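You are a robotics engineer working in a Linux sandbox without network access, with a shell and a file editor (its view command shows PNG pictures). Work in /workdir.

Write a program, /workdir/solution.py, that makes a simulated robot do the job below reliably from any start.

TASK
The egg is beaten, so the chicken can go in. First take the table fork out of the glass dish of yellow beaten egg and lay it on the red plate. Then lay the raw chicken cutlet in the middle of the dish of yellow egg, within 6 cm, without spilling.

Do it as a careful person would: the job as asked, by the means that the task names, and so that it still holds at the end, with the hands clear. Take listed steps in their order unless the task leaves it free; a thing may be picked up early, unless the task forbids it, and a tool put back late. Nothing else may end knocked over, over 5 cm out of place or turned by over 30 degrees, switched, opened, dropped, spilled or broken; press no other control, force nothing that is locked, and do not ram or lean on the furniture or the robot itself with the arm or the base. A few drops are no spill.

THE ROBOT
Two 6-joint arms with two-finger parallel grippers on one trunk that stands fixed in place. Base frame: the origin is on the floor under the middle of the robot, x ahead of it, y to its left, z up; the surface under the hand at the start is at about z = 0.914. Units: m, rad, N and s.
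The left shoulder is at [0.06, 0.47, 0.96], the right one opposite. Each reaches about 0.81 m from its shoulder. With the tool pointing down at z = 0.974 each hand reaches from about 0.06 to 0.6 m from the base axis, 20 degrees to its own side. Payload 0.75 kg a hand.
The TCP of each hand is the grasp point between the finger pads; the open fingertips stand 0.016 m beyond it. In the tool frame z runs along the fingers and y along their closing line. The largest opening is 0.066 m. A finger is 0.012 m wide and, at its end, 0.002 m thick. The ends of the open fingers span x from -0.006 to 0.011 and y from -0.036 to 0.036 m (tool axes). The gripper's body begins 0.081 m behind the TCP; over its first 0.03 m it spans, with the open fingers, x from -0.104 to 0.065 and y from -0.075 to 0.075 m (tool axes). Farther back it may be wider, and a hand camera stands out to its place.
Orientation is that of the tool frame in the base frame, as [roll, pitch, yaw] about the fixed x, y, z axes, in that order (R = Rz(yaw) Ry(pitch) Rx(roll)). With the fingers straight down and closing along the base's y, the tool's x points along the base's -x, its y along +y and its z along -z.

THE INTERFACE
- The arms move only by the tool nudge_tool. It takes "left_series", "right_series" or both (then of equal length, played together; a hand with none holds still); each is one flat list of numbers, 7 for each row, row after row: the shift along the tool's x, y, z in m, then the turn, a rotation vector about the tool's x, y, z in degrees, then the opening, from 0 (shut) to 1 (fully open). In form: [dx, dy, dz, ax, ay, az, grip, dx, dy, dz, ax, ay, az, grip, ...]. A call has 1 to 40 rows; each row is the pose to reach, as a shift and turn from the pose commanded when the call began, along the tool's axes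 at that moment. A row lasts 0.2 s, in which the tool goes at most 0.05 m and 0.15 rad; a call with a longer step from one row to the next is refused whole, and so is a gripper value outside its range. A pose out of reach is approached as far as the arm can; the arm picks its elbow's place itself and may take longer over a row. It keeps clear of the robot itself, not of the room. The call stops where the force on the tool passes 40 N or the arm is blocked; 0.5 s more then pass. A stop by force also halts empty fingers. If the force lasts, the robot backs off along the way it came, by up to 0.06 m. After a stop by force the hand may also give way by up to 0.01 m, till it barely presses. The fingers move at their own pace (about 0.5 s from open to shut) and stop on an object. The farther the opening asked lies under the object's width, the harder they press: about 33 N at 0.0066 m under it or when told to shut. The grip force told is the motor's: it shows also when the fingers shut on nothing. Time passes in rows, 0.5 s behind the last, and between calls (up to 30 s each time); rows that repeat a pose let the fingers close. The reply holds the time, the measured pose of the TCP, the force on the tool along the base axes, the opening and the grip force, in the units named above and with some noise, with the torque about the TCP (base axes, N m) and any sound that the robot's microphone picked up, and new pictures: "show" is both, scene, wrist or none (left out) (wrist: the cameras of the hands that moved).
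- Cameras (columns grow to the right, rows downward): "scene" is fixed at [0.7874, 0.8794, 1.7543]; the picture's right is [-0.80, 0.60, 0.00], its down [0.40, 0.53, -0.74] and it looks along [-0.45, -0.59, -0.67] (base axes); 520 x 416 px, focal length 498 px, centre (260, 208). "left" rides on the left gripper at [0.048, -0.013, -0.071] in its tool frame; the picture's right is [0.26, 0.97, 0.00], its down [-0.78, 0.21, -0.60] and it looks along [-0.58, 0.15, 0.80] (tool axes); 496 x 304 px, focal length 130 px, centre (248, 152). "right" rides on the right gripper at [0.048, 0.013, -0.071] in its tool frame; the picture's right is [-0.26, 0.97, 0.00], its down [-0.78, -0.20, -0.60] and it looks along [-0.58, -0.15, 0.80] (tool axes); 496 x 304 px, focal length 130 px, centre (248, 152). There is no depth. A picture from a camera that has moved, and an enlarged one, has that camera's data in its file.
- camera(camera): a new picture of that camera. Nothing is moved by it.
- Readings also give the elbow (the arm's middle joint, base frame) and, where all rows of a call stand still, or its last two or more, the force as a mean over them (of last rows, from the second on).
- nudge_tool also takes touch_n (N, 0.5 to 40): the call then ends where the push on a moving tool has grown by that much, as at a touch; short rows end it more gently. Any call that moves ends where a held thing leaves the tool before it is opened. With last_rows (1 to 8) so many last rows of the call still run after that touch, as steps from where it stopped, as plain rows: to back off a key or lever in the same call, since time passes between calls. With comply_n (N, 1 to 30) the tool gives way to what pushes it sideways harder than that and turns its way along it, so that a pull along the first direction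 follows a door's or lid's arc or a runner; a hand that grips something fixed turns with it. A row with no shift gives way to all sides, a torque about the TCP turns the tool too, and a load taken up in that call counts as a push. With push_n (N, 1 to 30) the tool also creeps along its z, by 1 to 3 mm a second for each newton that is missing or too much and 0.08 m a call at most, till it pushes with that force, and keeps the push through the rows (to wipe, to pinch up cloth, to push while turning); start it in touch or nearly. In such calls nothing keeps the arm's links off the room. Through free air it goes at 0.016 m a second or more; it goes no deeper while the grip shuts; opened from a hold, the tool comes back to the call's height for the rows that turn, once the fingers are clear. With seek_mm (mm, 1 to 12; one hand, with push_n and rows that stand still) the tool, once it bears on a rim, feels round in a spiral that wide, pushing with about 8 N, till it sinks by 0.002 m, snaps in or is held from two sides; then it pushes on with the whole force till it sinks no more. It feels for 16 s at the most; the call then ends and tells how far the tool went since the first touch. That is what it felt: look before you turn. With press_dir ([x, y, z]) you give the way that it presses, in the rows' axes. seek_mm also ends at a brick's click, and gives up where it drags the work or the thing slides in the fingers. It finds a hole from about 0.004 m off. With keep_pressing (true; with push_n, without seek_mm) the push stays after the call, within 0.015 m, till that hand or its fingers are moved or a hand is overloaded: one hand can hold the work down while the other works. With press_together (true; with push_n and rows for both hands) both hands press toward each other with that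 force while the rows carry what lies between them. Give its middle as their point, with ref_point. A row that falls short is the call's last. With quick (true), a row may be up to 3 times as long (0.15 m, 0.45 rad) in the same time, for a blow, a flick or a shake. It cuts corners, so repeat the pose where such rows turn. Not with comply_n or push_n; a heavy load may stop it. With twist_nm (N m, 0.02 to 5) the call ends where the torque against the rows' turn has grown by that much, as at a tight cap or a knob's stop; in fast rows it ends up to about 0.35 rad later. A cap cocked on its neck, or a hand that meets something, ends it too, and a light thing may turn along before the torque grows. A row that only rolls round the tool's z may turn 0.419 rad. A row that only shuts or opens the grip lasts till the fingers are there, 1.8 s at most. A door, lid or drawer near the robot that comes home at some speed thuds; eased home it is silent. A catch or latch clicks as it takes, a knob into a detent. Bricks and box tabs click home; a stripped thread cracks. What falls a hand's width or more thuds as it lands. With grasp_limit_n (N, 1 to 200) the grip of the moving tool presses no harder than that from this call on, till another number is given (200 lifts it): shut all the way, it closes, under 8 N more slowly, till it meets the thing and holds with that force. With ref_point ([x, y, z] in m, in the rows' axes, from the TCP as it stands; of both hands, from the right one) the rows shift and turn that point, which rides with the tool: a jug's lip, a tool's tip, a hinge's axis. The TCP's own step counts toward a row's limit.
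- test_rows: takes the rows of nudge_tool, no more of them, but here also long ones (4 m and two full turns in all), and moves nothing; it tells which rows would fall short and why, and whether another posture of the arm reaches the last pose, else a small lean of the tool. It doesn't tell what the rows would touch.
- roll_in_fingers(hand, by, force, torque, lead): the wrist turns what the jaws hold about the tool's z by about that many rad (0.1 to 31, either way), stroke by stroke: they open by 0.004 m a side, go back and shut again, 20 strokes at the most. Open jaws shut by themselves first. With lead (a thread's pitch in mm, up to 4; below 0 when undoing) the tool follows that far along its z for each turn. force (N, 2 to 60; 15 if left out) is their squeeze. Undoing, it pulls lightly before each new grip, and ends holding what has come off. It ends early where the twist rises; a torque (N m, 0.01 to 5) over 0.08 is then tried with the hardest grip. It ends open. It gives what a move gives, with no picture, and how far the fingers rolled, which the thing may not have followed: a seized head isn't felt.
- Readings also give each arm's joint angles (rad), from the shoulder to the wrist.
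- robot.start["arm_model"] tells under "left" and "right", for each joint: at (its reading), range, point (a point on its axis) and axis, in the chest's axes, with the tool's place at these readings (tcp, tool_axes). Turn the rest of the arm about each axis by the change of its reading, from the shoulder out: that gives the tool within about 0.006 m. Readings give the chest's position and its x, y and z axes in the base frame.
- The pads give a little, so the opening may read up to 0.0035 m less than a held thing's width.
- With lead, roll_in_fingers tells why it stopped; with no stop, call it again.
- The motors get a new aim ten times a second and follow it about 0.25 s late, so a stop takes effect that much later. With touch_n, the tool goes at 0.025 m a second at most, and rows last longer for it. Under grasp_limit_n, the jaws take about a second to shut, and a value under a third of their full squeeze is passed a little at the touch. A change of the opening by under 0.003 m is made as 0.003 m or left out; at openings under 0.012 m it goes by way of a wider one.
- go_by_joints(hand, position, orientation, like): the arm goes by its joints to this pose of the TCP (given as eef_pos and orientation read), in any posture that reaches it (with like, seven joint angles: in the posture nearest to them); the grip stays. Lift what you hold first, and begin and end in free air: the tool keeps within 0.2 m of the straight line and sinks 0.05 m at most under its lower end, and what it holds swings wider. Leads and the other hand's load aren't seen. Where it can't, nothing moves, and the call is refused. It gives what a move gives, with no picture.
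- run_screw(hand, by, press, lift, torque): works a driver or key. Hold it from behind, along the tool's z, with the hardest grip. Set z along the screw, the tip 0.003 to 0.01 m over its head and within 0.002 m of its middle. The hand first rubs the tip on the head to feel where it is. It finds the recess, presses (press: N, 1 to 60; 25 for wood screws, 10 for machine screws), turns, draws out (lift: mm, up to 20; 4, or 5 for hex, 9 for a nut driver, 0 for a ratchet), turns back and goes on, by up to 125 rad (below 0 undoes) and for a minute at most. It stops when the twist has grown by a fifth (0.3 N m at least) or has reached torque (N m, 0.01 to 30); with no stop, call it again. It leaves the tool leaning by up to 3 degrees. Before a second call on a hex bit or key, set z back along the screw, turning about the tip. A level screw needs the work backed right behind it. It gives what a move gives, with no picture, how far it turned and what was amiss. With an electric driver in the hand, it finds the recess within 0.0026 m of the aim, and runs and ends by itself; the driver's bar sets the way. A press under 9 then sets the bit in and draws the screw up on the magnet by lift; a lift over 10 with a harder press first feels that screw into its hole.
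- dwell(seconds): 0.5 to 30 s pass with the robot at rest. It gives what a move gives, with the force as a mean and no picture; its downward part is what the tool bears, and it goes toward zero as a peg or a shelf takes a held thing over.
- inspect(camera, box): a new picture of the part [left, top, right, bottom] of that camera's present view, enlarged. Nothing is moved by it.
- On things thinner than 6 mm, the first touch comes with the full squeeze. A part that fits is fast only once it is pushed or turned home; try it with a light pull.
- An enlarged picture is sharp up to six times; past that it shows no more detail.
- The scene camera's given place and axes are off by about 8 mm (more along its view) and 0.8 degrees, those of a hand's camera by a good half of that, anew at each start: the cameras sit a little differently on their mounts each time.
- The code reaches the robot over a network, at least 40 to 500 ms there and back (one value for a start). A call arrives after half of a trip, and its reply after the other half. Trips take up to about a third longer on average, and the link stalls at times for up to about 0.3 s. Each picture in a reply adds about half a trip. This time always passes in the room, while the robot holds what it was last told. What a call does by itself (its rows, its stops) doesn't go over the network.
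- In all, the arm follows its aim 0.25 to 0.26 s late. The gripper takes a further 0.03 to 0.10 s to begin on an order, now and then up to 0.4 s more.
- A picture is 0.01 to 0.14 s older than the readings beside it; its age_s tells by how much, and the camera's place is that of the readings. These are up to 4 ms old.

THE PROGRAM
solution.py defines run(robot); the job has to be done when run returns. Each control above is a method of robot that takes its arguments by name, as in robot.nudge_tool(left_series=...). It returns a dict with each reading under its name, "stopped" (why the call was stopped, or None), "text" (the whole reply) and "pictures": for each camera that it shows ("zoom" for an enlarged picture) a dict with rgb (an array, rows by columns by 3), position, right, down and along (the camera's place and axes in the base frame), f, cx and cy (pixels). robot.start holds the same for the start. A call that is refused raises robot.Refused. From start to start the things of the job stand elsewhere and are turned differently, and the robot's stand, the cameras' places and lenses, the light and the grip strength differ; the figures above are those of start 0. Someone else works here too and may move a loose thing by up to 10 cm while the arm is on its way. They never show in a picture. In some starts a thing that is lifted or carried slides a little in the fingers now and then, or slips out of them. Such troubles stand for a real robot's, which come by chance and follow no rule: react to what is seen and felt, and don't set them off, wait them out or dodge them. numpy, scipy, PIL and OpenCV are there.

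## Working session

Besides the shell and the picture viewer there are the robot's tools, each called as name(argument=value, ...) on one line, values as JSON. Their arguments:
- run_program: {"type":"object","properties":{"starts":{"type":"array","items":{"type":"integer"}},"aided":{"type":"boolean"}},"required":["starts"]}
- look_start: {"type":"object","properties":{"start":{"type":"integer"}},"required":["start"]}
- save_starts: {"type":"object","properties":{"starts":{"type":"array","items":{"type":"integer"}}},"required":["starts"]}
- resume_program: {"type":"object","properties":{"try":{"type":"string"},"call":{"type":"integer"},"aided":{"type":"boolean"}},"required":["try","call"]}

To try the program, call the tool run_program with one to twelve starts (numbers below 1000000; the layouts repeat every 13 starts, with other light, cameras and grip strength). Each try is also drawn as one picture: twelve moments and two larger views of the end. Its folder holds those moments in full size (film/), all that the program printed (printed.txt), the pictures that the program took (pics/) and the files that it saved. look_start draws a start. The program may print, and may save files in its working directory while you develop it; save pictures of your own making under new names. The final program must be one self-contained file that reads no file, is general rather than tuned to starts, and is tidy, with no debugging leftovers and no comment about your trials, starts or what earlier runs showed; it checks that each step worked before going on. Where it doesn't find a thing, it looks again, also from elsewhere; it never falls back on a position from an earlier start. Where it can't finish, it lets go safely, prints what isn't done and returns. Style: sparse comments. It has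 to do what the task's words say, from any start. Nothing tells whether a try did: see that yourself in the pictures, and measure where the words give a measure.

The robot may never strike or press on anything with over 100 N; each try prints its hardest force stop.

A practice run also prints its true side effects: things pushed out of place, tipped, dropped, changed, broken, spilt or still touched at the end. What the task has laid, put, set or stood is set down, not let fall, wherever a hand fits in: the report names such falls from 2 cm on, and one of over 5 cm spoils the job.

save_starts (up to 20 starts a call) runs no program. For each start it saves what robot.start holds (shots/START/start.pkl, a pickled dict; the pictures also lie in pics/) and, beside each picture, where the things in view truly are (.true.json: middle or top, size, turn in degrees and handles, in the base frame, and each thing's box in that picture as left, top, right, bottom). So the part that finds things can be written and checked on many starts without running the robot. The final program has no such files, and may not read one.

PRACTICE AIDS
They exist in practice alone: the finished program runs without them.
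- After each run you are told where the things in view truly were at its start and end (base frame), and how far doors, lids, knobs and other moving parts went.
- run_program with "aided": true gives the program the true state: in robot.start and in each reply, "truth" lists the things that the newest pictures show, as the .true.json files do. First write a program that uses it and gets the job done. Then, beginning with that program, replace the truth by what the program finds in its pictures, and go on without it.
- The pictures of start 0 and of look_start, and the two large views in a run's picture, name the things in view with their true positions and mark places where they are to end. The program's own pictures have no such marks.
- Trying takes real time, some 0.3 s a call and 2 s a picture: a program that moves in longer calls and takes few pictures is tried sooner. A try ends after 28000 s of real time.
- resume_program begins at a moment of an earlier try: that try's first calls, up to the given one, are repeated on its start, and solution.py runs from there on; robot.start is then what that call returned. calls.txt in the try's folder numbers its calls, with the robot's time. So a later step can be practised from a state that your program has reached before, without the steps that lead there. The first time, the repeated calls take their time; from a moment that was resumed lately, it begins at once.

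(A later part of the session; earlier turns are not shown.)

```bash
cd /workdir && ls -la . dev && cat dev/build.sh && wc -l dev/p*.py solution.py
```

```text
.:
total 124
drwxr-xr-x  15 agent agent  4096 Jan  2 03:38 .
drwxr-xr-x  22 root  root   4096 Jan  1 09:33 ..
drwxr-xr-x   2 agent agent  4096 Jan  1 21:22 bench
drwxr-xr-x   2 agent agent  4096 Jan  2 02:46 dev
drwxr-xr-x   2 agent agent  4096 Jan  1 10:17 dev_old
drwxr-xr-x   2 agent agent  4096 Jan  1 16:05 dev_old2
drwxr-xr-x   2 agent agent  4096 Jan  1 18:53 dev_v1
drwxr-xr-x   2 agent agent  4096 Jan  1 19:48 dev_v2
drwxr-xr-x   2 agent agent  4096 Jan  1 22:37 dev_v3
drwxr-xr-x   2 agent agent  4096 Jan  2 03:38 dev_v4
drwxr-xr-x   2 agent agent  4096 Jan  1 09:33 pics
drwxr-xr-x 127 agent agent  4096 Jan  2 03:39 runs
drwxr-xr-x  14 agent agent  4096 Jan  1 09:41 shots
-rw-r--r--   1 agent agent 65475 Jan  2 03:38 solution.py
drwxr-xr-x   3 agent agent  4096 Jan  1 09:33 start0
drwxr-xr-x   2 agent agent  4096 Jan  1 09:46 view

dev:
total 176
drwxr-xr-x  2 agent agent  4096 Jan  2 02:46 .
drwxr-xr-x 15 agent agent  4096 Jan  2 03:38 ..
-rw-r--r--  1 agent agent  3066 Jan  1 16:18 bench.py
-rwxr-xr-x  1 agent agent   362 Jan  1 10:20 build.sh
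-rw-r--r--  1 agent agent  1234 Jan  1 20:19 cv.py
-rw-r--r--  1 agent agent  1380 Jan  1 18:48 ev.py
-rw-r--r--  1 agent agent  1944 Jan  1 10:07 exp1.py
-rw-r--r--  1 agent agent  1206 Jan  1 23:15 exp1.sh
-rw-r--r--  1 agent agent   571 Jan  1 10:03 exp2.py
-rwxr-xr-x  1 agent agent  1692 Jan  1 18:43 exp_hold.sh
-rw-r--r--  1 agent agent   665 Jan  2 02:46 force_cutlet.sh
-rw-r--r--  1 agent agent   613 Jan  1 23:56 force_droop.sh
-rw-r--r--  1 agent agent   330 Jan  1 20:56 force_relay.sh
-rw-r--r--  1 agent agent  1859 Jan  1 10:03 fr.py
-rw-r--r--  1 agent agent  1322 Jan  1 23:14 gs.py
-rw-r--r--  1 agent agent  2482 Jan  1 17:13 hooks.py
-rw-r--r--  1 agent agent   412 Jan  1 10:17 lib.py
-rw-r--r--  1 agent agent   635 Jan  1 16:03 m.py
-rw-r--r--  1 agent agent  1842 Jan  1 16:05 mkbench.py
-rw-r--r--  1 agent agent  1689 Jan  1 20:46 mkbench2.py
-rw-r--r--  1 agent agent  2855 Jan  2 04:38 p1_base.py
-rw-r--r--  1 agent agent 19722 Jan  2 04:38 p2_vision.py
-rw-r--r--  1 agent agent 11860 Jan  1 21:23 p3_arm.py
-rw-r--r--  1 agent agent 13564 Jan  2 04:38 p4_plan.py
-rw-r--r--  1 agent agent 21235 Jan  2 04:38 p5_job.py
-rw-r--r--  1 agent agent  1742 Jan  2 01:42 replay.py
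-rw-r--r--  1 agent agent   673 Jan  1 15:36 show.py
-rw-r--r--  1 agent agent   427 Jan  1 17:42 sum.py
-rw-r--r--  1 agent agent  3136 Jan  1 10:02 u.py
-rw-r--r--  1 agent agent   997 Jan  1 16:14 vmap.py
#!/bin/bash
cd /workdir
if [ "$1" = final ]; then cat dev/p1_base.py dev/p2_vision.py dev/p3_arm.py dev/p4_plan.py dev/p5_job.py | grep -v ' #D$' > solution.py
else cat dev/p1_base.py dev/p2_vision.py dev/p3_arm.py dev/p4_plan.py ${2:-dev/p5_job.py} dev/hooks.py > solution.py; fi
python3 -c "import ast;ast.parse(open('solution.py').read())"; wc -l solution.py
    99 dev/p1_base.py
   385 dev/p2_vision.py
   230 dev/p3_arm.py
   241 dev/p4_plan.py
   421 dev/p5_job.py
  1312 solution.py
  2688 total
```

```bash
cd /workdir && cat dev/p1_base.py dev/p2_vision.py
```

```text
"""Lays the fork from the egg dish on the red plate, then lays the cutlet in the middle of the egg."""
import contextlib
import itertools
import math
from functools import cached_property, lru_cache

import cv2
import numpy as np
from scipy.optimize import least_squares
from scipy.spatial.transform import Rotation

TOP = 0.914
UP = np.array([0.0, 0.0, 1.0])
WORK_AREA = np.array([[0.2, -0.42], [0.72, 0.58]])
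FRONT_EDGE = 0.325
BACK_ROW, BACK_ROW_TOP = 0.655, 0.975
BOTTLE_GAP, BOTTLE_TOP = 0.22, 1.125

# Round things: the circle that is seen (radius, height, the slant of view at which the side below it shows)
# and the upper surface by radius.
EGG = (0.1055, 0.9275, 0.45)
PLATE = (0.09, 0.942, 1.3)
DISH_SHAPE = ([0, 0.105, 0.116, 0.138, 0.1385], [0.919, 0.919, 0.965, 0.965, TOP])
PLATE_SHAPE = ([0, 0.052, 0.062, 0.09, 0.0905], [0.9205, 0.9205, 0.933, 0.943, TOP])
DISH_TOP = 0.966

# The fork, x from the handle to the tines and z out of its back: x, half width, z.
FORK = np.array([[-0.101, 0.004, -0.005], [-0.097, 0.008, -0.005], [0.010, 0.0032, -0.003],
                 [0.035, 0.0035, 0.002], [0.053, 0.0108, 0.007], [0.066, 0.0122, 0.007],
                 [0.080, 0.0118, 0.003], [0.100, 0.0108, -0.005]])
FORK_THICKNESS = 0.002

FINGER_TIP = 0.016
FULL_OPENING = 0.066
FORK_OPENING = 0.036
FORK_MATCH, ON_EDGE_MATCH, SURE_FORK_MATCH = 0.18, 0.28, 0.34
FULL_GRIP, LIGHT_GRIP = 200, 4
CUTLET_FORCE, CUTLET_FOLD = 6, 0.034
HELD_WIDTH = {"fork": (0.001, 0.027), "cutlet": (0.006, 0.045)}
HELD_BY_FACES = 0.004
PARK_HEIGHT = 1.17
HOVER, VIEW_HEIGHT = 0.045, 0.1
CLEARANCE = 0.035
LEG = 0.035
COST_LIMIT = 40
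ROUNDS = 16


class Trouble(Exception):
    """A step did not work out; the job looks again and retries."""


class Slip(Trouble):
    """The held thing has left the fingers."""


def turn(vector):
    return Rotation.from_rotvec(vector).as_matrix()


def angle_between(a, b):
    return Rotation.from_matrix(a @ b.T).magnitude()


def wrap(angle):
    return (angle + math.pi) % (2 * math.pi) - math.pi


def bearing(vector):
    return math.atan2(vector[1], vector[0])


def level(angle):
    return np.array([math.cos(angle), math.sin(angle), 0.0])


def at(point, z):
    return np.array([point[0], point[1], z])


def apart(a, b):
    return math.hypot(a[0] - b[0], a[1] - b[1])


def facing(yaw, lean=0.0):
    """Tool axes with the fingers down and leaning toward yaw; the hand camera looks that way too."""
    return turn(yaw * UP) @ turn([0, math.pi - lean, 0])


def all_of(*values):
    """Every combination of the values, as one array for each kind."""
    return np.array(list(itertools.product(*values))).T


def ring(centre, radius, z, count=120):
    a = np.linspace(0, 2 * math.pi, count, endpoint=False)
    return np.stack([centre[0] + radius * np.cos(a), centre[1] + radius * np.sin(a), np.full(count, z)], 1)


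def blur(image, sigma):
    return cv2.GaussianBlur(image, (0, 0), sigma)


def sample(image, uv, outside=0.0):
    """Bilinear values of an image at pixels of shape (rows, columns, 2)."""
    uv = np.clip(uv, -99, 9999).astype(np.float32)
    return cv2.remap(image, uv, None, cv2.INTER_LINEAR, borderValue=(outside,) * 4)


class View:
    """A picture with its camera; `hidden` marks where the own hand is in the way."""

    def __init__(self, picture):
        self.rgb = np.asarray(picture["rgb"])
        self.place = np.array(picture["position"], float)
        self.axes = np.array([picture["right"], picture["down"], picture["along"]], float).T
        self.f = picture["f"]
        self.middle = np.array([picture["cx"], picture["cy"]]) - 0.5
        self.pivot, self.arm = self.place, None
        self.hidden = np.zeros(self.rgb.shape[:2], np.float32)

    def project(self, points):
        q = (np.asarray(points) - self.place) @ self.axes
        return q[..., :2] / np.maximum(q[..., 2:], 1e-3) * self.f + self.middle

    def on_plane(self, uv, z):
        q = (np.asarray(uv, float) - self.middle) / self.f
        ray = q @ self.axes[:, :2].T + self.axes[:, 2]
        return self.place + ray * (z - self.place[2]) / np.minimum(ray[..., 2:], -1e-3)

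    def pixels_per_metre(self, point):
        return self.f / max((point - self.place) @ self.axes[:, 2], 0.03)

    def sees(self, points):
        uv = self.project(points).reshape(1, -1, 2)
        return sample(self.hidden, uv, 1.0)[0] < 0.5

    @cached_property
    def colours(self):
        """Logarithms of red, green and blue, balanced on the pale counter."""
        log = np.log(blur(self.rgb.astype(np.float32), 0.7) + 12)
        tint = np.stack([log[..., 0] - log[..., 1], log[..., 2] - log[..., 1]], -1)
        pale = (np.abs(tint).max(-1) < 0.3) & (log[..., 1] > 4.5) & (self.rgb.max(-1) < 254)
        if pale.sum() > 200:
            log -= np.median(log[pale] - log[pale][:, 1:2], 0)
        return log

    @cached_property
    def red(self):
        r, g, b = cv2.split(self.colours)
        return np.clip(r - np.maximum(g, b) - np.maximum(g - b, 0), 0, 0.5) / 0.5

    @cached_property
    def yellow(self):
        r, g, b = cv2.split(self.colours)
        return np.clip(np.minimum(r, g) - b - np.maximum(r - g - 0.2, 0), 0, 0.6) / 0.6

    def from_above(self, image, corner, shape, z, cell, outside=0.0):
        cells = np.indices(shape).transpose(1, 2, 0) * cell + corner
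        return sample(image, self.project(np.dstack([cells, np.full(shape, z)])), outside)


def blobs(mask, corner, cell):
    """Outlines in metres of the patches of a map from above."""
    found = cv2.findContours(mask.astype(np.uint8), cv2.RETR_EXTERNAL, cv2.CHAIN_APPROX_NONE)[0]
    return [(c[:, 0, ::-1] * cell + corner).astype(np.float32) for c in found if len(c) > 20]


def spot_disc(view, colour, disc):
    """Rough centre of the disc of that colour, or None."""
    radius, z, _ = disc
    cell, corner = 0.004, WORK_AREA[0] - 0.16
    shape = tuple(((WORK_AREA[1] + 0.16 - corner) / cell).astype(int))
    fill = np.minimum(view.from_above(colour, corner, shape, z, cell) * 1.6, 1)
    reach = np.hypot(*(np.indices((71, 71)) - 35)) * cell
    inner, outer = reach < radius, (reach > radius + 0.004) & (reach < radius + 0.025)
    match = cv2.filter2D(fill, -1, (inner / inner.sum() - outer / outer.sum()).astype(np.float32))[35:-35, 35:-35]
    if match.max() < 0.4:
        return None
    return (np.array(np.unravel_index(match.argmax(), match.shape)) + 35) * cell + corner


def rim_pixels(view, colour, centre, disc, width):
    """Where the colour ends near the disc's outline: pixels, outward normals and which of them count."""
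    radius, z, slant = disc
    rim = ring(centre, radius, z)
    sharp = ((view.place - rim) * (rim - at(centre, z))).sum(1) / radius < slant * (view.place[2] - z)
    radii = radius + np.linspace(-width, width, 61)
    spokes = view.project(np.stack([ring(centre, r, z) for r in radii], 1))
    values, clear = sample(colour, spokes), sample(view.hidden, spokes, 1.0) < 0.5
    span = int(np.clip(0.0025 / width * 30, 2, 12))
    drop = np.zeros_like(values)
    drop[:, span:-span] = (values[:, :-2 * span] - values[:, 2 * span:]) * clear[:, :-2 * span] * clear[:, 2 * span:]
    weights = np.clip(drop - 0.8 * drop.max(1, keepdims=True), 0, None) + 1e-9
    weights *= np.abs(np.arange(61) - drop.argmax(1)[:, None]) <= 2 * span
    pixels = (spokes * weights[..., None]).sum(1) / weights.sum(1)[:, None]
    along = np.roll(spokes[:, 30], 1, 0) - np.roll(spokes[:, 30], -1, 0)
    normals = along[:, ::-1] * [1, -1] / (np.linalg.norm(along, axis=1)[:, None] + 1e-9)
    return pixels, normals, sharp & (drop.max(1) > 0.25)


def fit_disc(view, colour, centre, disc, slack):
    """Fits a level circle of known size, letting the camera tilt and rise within the slack.

    Gives the centre, the tilt and the rise and leaves the view so, or None.
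    """
    start = view.place, view.axes

    def misfit(x):
        tilt = turn([x[2], x[3], 0])
        view.place, view.axes = view.pivot + tilt @ (start[0] - view.pivot) + x[4] * UP, tilt @ start[1]
        off = ((view.project(ring(x[:2], *disc[:2])) - pixels) * normals).sum(1)
        return off[good] / view.pixels_per_metre(at(x[:2], disc[1]))

    def errors(x):
        return np.r_[100 * width * np.arcsinh(np.arcsinh(misfit(x) * 5 / width)), x[2:] / slack]

    x = np.array([centre[0], centre[1], 0, 0, 0])
    for width in (0.035, 0.02, 0.01, 0.006):
        pixels, normals, good = rim_pixels(view, colour, x[:2], disc, width)
        if good.sum() < 30:
            break
        x = least_squares(errors, x, x_scale=0.01).x
        if (np.abs(misfit(x)) < 0.0017).sum() >= 42 and width < 0.01 and (np.abs(x[2:] / slack) < 3.5).all():
            view.pivot = view.pivot + x[4] * UP
            return x[:2], turn([x[2], x[3], 0]), x[4]
    view.place, view.axes = start
    return None


def fork_line(x, side=0.0):
    x = np.asarray(x, float)
    return np.stack([x, side * np.interp(x, FORK[:, 0], FORK[:, 1]), np.interp(x, FORK[:, 0], FORK[:, 2])], -1)


SPINE = fork_line(np.linspace(-0.1, 0.1, 9))


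@lru_cache
def fork_cuts(gap, step):
    """Where the fork is cut across, its half width there, three cuts over its end, all weights and which must show.

    A cut is four points: outside, inside, inside, outside. Two cuts lie past the handle, where no fork should be.
    """
    x = np.r_[np.arange(-0.094, 0.032, step), np.arange(0.04, 0.095, step * 0.7), -0.111, -0.121]
    ends = [fork_line(-0.101 + gap * np.array([-1.5, 1.5, 1.5, -1.5])) + [0, y, 0] for y in (-0.002, 0, 0.002)]
    weights = np.r_[np.full(len(x) - 2, step / 0.2), -0.05, -0.05, 0.03, 0.03, 0.03]
    needed = np.r_[(x > -0.1) & (x < 0.056), 1, 1, 1]
    return fork_line(x), np.interp(x, FORK[1:, 0], FORK[1:, 1]), np.vstack(ends), weights, needed


def fork_axes(poses):
    """A fork pose is x, y, z, yaw, pitch (tines down) and roll."""
    return Rotation.from_euler("ZYX", np.asarray(poses)[..., 3:]).as_matrix()


def on_edge(roll):
    return abs(math.sin(roll)) > 0.8


def upright(poses):
    return fork_axes(np.asarray(poses) * [1, 1, 1, 1, 1, 0])


def on_fork(poses, points):
    return np.asarray(poses)[..., None, :3] + points @ np.swapaxes(fork_axes(poses), -1, -2)


def surface(points, centre, shape, margin=0.0):
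    """The greatest height of a round thing, or of the counter beside it, within the margin round each point."""
    reach = np.hypot(points[..., 0] - centre[0], points[..., 1] - centre[1])
    return np.interp(np.clip(shape[0][-2], reach - margin, reach + margin), *shape)


def at_rest(poses, dish, plate):
    """The poses with the height and pitch at which the fork lies; outside the dish it passes under the rim."""
    poses = np.array(poses, float, ndmin=2)
    x = np.linspace(-0.1, 0.1, 26)
    _, width, arch = fork_line(x, 1).T
    under = (arch - 0.001) * np.cos(poses[:, 5:]) - np.maximum(width * np.abs(np.sin(poses[:, 5:])), 0.002)
    way = np.stack([np.cos(poses[:, 3]), np.sin(poses[:, 3])], -1)[:, None]
    rows, slope = np.arange(len(poses)), np.zeros(len(poses))
    outside = np.linalg.norm(poses[:, None, :2] - dish, axis=-1) > DISH_SHAPE[0][-1] + 0.012
    for _ in range(2):
        along = x / np.hypot(1, slope)[:, None]
        points = poses[:, None, :2] + along[..., None] * way
        need = np.maximum(surface(points, plate, PLATE_SHAPE), ~outside * surface(points, dish, DISH_SHAPE)) - under
        for _ in range(3):
            excess = need + slope[:, None] * along
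            back, front = excess[:, :12].argmax(1), excess[:, 13:].argmax(1) + 13
            slope = (need[rows, back] - need[rows, front]) / (along[rows, front] - along[rows, back])
    poses[:, 2] = need[rows, back] + slope * along[rows, back]
    poses[:, 4] = np.arctan(slope)
    return poses


def climb(starts, spread, score, rounds, tries=60):
    """Random local search from each start; the spread narrows round by round."""
    rng = np.random.default_rng(0)
    best = np.array(starts, float, ndmin=2)
    for k in range(rounds):
        steps = rng.normal(size=(len(best), tries, best.shape[1])) * spread * 0.75 ** k
        steps *= rng.random(steps.shape) < 0.7
        steps[:, 0] = 0
        trial = best[:, None] + steps
        values = score(trial.reshape(-1, best.shape[1])).reshape(len(best), tries)
        best = trial[np.arange(len(best)), values.argmax(1)]
    return best, values.max(1)


def shown_at(view, z):
    """For each pixel, the x and y of what it would show at that height."""
    return view.on_plane(np.indices(view.hidden.shape)[::-1].transpose(1, 2, 0), z)[..., :2]


def shows_glass(view, dish):
    """The pixels that may show a glass rim, which is as thin and grey as the fork."""
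    points = np.array([shown_at(view, z) for z in (TOP, DISH_TOP)])
    return ((np.linalg.norm(points - dish, axis=-1) < 0.15) | (points[..., 0] > BACK_ROW - 0.02)).any(0)


class ForkFinder:
    """Looks for the fork's shape among the thin grey things of a view; a match is about 1 at best."""

    def __init__(self, view, dish, plate, near, likely_roll=0.0):
        self.view, self.dish, self.plate, self.likely_roll = view, dish, plate, likely_roll
        seen = view.sees(near)
        scales = [view.pixels_per_metre(point) for point in (near[seen] if seen.any() else near)]
        self.scale, size = min(scales), min(int(0.025 * max(scales)) * 2 + 1, 151)
        behind = cv2.medianBlur(np.ascontiguousarray(view.rgb), size).astype(np.float32)
        power = ((np.log(blur(view.rgb.astype(np.float32), 0.6) + 12) - np.log(behind + 12)) ** 2).mean(-1)
        tint = ((np.ptp(view.colours, axis=-1) - 0.1) / 0.25).clip(0, 1)
        if on_edge(likely_roll):
            # Standing on its edge, the fork mirrors the plate's red.
            tint *= np.linalg.norm(shown_at(view, PLATE[1]) - plate, axis=-1) > PLATE[0]
        gaps = cv2.getStructuringElement(cv2.MORPH_ELLIPSE, (int(0.003 * self.scale) * 2 + 1,) * 2)
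        thin = cv2.morphologyEx(power / (power + 0.029) * (1 - tint), cv2.MORPH_CLOSE, gaps)
        tint = np.minimum(tint, 1 - thin)
        backdrop = np.where(shows_glass(view, dish), tint, 1 - thin)
        dark = ((90 - behind.max(-1)) / 30).clip(0, 1)
        self.maps = np.dstack([thin, tint, backdrop, np.maximum(view.hidden, 0.7 * dark)]).astype(np.float32)
        self.smoothed = lru_cache(lambda gap: blur(self.maps, max(0.45 * gap * self.scale, 0.4)))

    def match(self, poses, gap, step=0.005):
        line, width, ends, weights, needed = fork_cuts(gap, step)
        axes = fork_axes(poses)
        across = np.cross(axes[..., 0], self.view.place - poses[:, :3])[:, None]
        across /= np.linalg.norm(across, axis=-1, keepdims=True)
        _, face, edge = np.abs(across @ axes).transpose(2, 0, 1)
        half = face * width + edge * FORK_THICKNESS / 2
        offsets = np.stack([-half - gap, (gap - half).clip(None, 0), (half - gap).clip(0), half + gap], -1)
        cuts = on_fork(poses, line)[:, :, None] + offsets[..., None] * across[:, None]
        points = np.hstack([cuts.reshape(len(poses), -1, 3), on_fork(poses, ends)])
        values = sample(self.smoothed(gap), self.view.project(points), 1.0).reshape(len(poses), -1, 4, 4)
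        thin, tint, backdrop, hidden = values.transpose(3, 2, 0, 1)
        strip = (thin[1] + thin[2]) / 2 - 0.3 * (thin[0] + thin[3]) - 0.4 * np.maximum(thin[0], thin[3])
        strip = strip.clip(0) * (1 + 0.7 * np.minimum(backdrop[0], backdrop[3]))
        middle = (points[:, 1::4] + points[:, 2::4]) / 2
        in_egg = np.hypot(middle[..., 0] - self.dish[0], middle[..., 1] - self.dish[1]) < EGG[0]
        dry = np.where(in_egg, middle[..., 2] - EGG[1], 1) / 0.004
        lack = 0.25 * (1 + tint[1] + tint[2]) * needed
        evidence = strip * (dry + 1.3).clip(0, 1) - lack * dry.clip(0, 1)
        return (evidence * (1 - np.maximum(hidden[0], hidden[3]))) @ weights

    def refine(self, pose):
        """The best matching pose close to the given one, and its match."""
        slack = np.array([0.004, 0.004, 0.002, 0.03, 0.02, 0.15])
        best = np.tile(pose, (4, 1))
        for gap, share in ((0.0018, 1.0), (0.001, 0.4)):
            def score(poses):
                return self.match(poses, gap) - 0.012 * (((poses - pose) / slack) ** 2).sum(1)
            best, values = climb(best, slack * share, score, 8, 100)
        best = best[values.argmax()]
        return best, float(self.match(best[None], 0.0018)[0])

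    def search(self, centre, radius, yaws=np.radians(np.arange(0, 360, 3))):
        """The best resting pose with its middle within the radius, and its match."""
        along, across = np.meshgrid(np.arange(-radius, radius, 0.014), np.arange(-radius, radius, 0.004))
        inside = np.hypot(along, across) < radius
        grid = np.stack([along[inside], across[inside]], 1)
        fits = []
        for roll in np.radians((0, 180, 90, 270) if on_edge(self.likely_roll) else (0, 180)):
            seeds = []
            for yaw in yaws:
                poses = np.zeros((len(grid), 6))
                poses[:, :2], poses[:, 3], poses[:, 5] = grid @ turn(yaw * UP)[:2, :2].T + centre[:2], yaw, roll
                poses = at_rest(poses, self.dish, self.plate)
                values = self.match(poses, 0.0035, 0.014)
                seeds += [(values[k], poses[k]) for k in np.argsort(-values)[:4]]
            seeds = [pose for _, pose in sorted(seeds, key=lambda seed: -seed[0])[:50]]
            best, values = climb(seeds, np.array([0.006, 0.006, 0, 0.035, 0, 0]),
                                 lambda poses: self.match(at_rest(poses, self.dish, self.plate), 0.0022, 0.008), 6, 40)
            fits += [self.refine(pose) for pose in at_rest(best[np.argsort(-values)[:3]], self.dish, self.plate)]
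        self.fits = fits #D
        return max(fits, key=lambda fit: fit[1] + self.odds(fit[0][5]))

    def odds(self, roll):
        return 0.03 * math.cos(roll - self.likely_roll) - 0.06 * on_edge(roll)


def finger_outline(opening):
    """Points on the fingertips' silhouettes in the tool frame, points beside them, and the side of the dark."""
    points, beside, sides = [], [], []
    for sign in (-1, 1):
        y = sign * (opening / 2 + 0.001)
        corners = np.array([[0.0105, y + sign * 0.008, -0.003], [0.006, y + sign * 0.0006, 0.017],
                            [0.006, y, 0.017], [-0.0045, y, 0.017], [-0.0077, y, -0.003]])
        for k in (0, 2, 3):
            share = np.linspace(0.12, 0.88, 7)[:, None]
            points.append(corners[k] + share * (corners[k + 1] - corners[k]))
            beside.append(corners[k] + (share + 0.02) * (corners[k + 1] - corners[k]))
            sides += [sign] * 7
    return np.vstack(points), np.vstack(beside), np.array(sides)


def fit_mount(view, tcp, axes, opening):
    """How far the hand camera sits from its stated place (tool axes), judged by the dark fingertips."""
    points, beside, sides = finger_outline(opening)
    light = blur(np.log(view.rgb.max(-1).astype(np.float32) + 10), 0.8)
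    spread = np.array([0.005, 0.004, 0.007])

    def contrast(shifts, gap):
        uv = view.project(tcp + (points - shifts[:, None]) @ axes.T)
        way = view.project(tcp + (beside - shifts[:, None]) @ axes.T) - uv
        out = way[..., ::-1] * [-1, 1] / np.linalg.norm(way, axis=-1, keepdims=True) * sides[:, None] * gap
        return np.clip(sample(light, uv + out) - sample(light, uv - out), -0.2, 0.9).mean(1)

    best = np.random.default_rng(0).normal(size=(12, 3)) * spread
    for gap, share in ((0.03, 1.0), (0.012, 0.3), (0.004, 0.1)):
        best, values = climb(best, spread * share, lambda shifts: contrast(shifts, gap * view.f), 6)
    best = best[values.argmax()]
    return best, float(contrast(best[None], 0.012 * view.f)[0])


def hand_mask(view, tcp, axes, opening):
    mask = np.zeros(view.rgb.shape[:2], np.uint8)
    sections = [(0.018, -0.005, 0.007, 0.003), (-0.015, -0.010, 0.014, 0.014), (-0.045, -0.016, 0.02, 0.035),
                (-0.06, -0.05, 0.012, 0.06)]
    for sign in (-1, 1):
        for pair in zip(sections, sections[1:]):
            corners = np.array([[x, sign * (opening / 2 + y), z] for z, x0, x1, thick in pair
                                for x in (x0, x1) for y in (0, thick)])
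            uv = np.clip(view.project(tcp + corners @ axes.T), -5000, 5000)
            cv2.fillConvexPoly(mask, cv2.convexHull(uv.round().astype(np.int32)), 1)
    size = int(view.f / 60) * 2 + 1
    return cv2.dilate(mask, np.ones((size, size), np.uint8)).astype(np.float32)


def find_cutlet(view, near, radius, dish, plate):
    """Outline of the cutlet from above, within the radius of a point, or None."""
    cell, corner = 0.001, np.asarray(near[:2]) - radius - 0.06
    z = EGG[1] + 0.002 if apart(near, dish) < EGG[0] else TOP + 0.006
    shape = (int(2 * (radius + 0.06) / cell),) * 2
    r, g, b = cv2.split(view.from_above(view.colours, corner, shape, z, cell))
    hidden = view.from_above(view.hidden, corner, shape, z, cell, 1.0) > 0.5
    points = np.dstack([np.indices(shape).transpose(1, 2, 0) * cell + corner, np.full(shape, z)])

    def covered_by(centre, disc, margin):
        seen = view.on_plane(view.project(points), disc[1])
        return np.hypot(seen[..., 0] - centre[0], seen[..., 1] - centre[1]) < disc[0] + margin

    over_egg = covered_by(dish, EGG, 0.014)
    meat = np.where(over_egg, r - g > 0.07 + 0.4 * np.maximum(g - b, 0), (r - g > 0.12) & (r - b > 0.16))
    meat &= ~hidden & ~covered_by(plate, PLATE, 0.004) & (r > 3.9)
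    disc = cv2.getStructuringElement(cv2.MORPH_ELLIPSE, (7, 7))
    meat = cv2.morphologyEx(cv2.morphologyEx(meat.astype(np.uint8), cv2.MORPH_CLOSE, disc), cv2.MORPH_OPEN, disc)
    found = []
    for outline in blobs(meat, corner, cell):
        area, longest = cv2.contourArea(outline), 2 * cv2.minEnclosingCircle(outline)[1]
        if not 0.0012 < area < 0.008 or longest > 0.13:
            continue
        middle = middle_of(outline)
        core = np.linalg.norm(points[..., :2] - middle, axis=-1) < 0.015
        orange = np.median((g - b)[core]) > 0.19 and not over_egg[core].any()
        if apart(middle, near) < radius and middle[0] < BACK_ROW and middle[1] < dish[1] + BOTTLE_GAP and not orange:
            found.append((abs(math.log(area / 0.004)) + 0.5 * apart(middle, near) / radius, outline))
    return min(found, key=lambda item: item[0])[1].astype(float) if found else None


def middle_of(outline):
    moments = cv2.moments(np.asarray(outline, np.float32) * 1000)
    return np.array([moments["m10"], moments["m01"]]) / moments["m00"] / 1000
```

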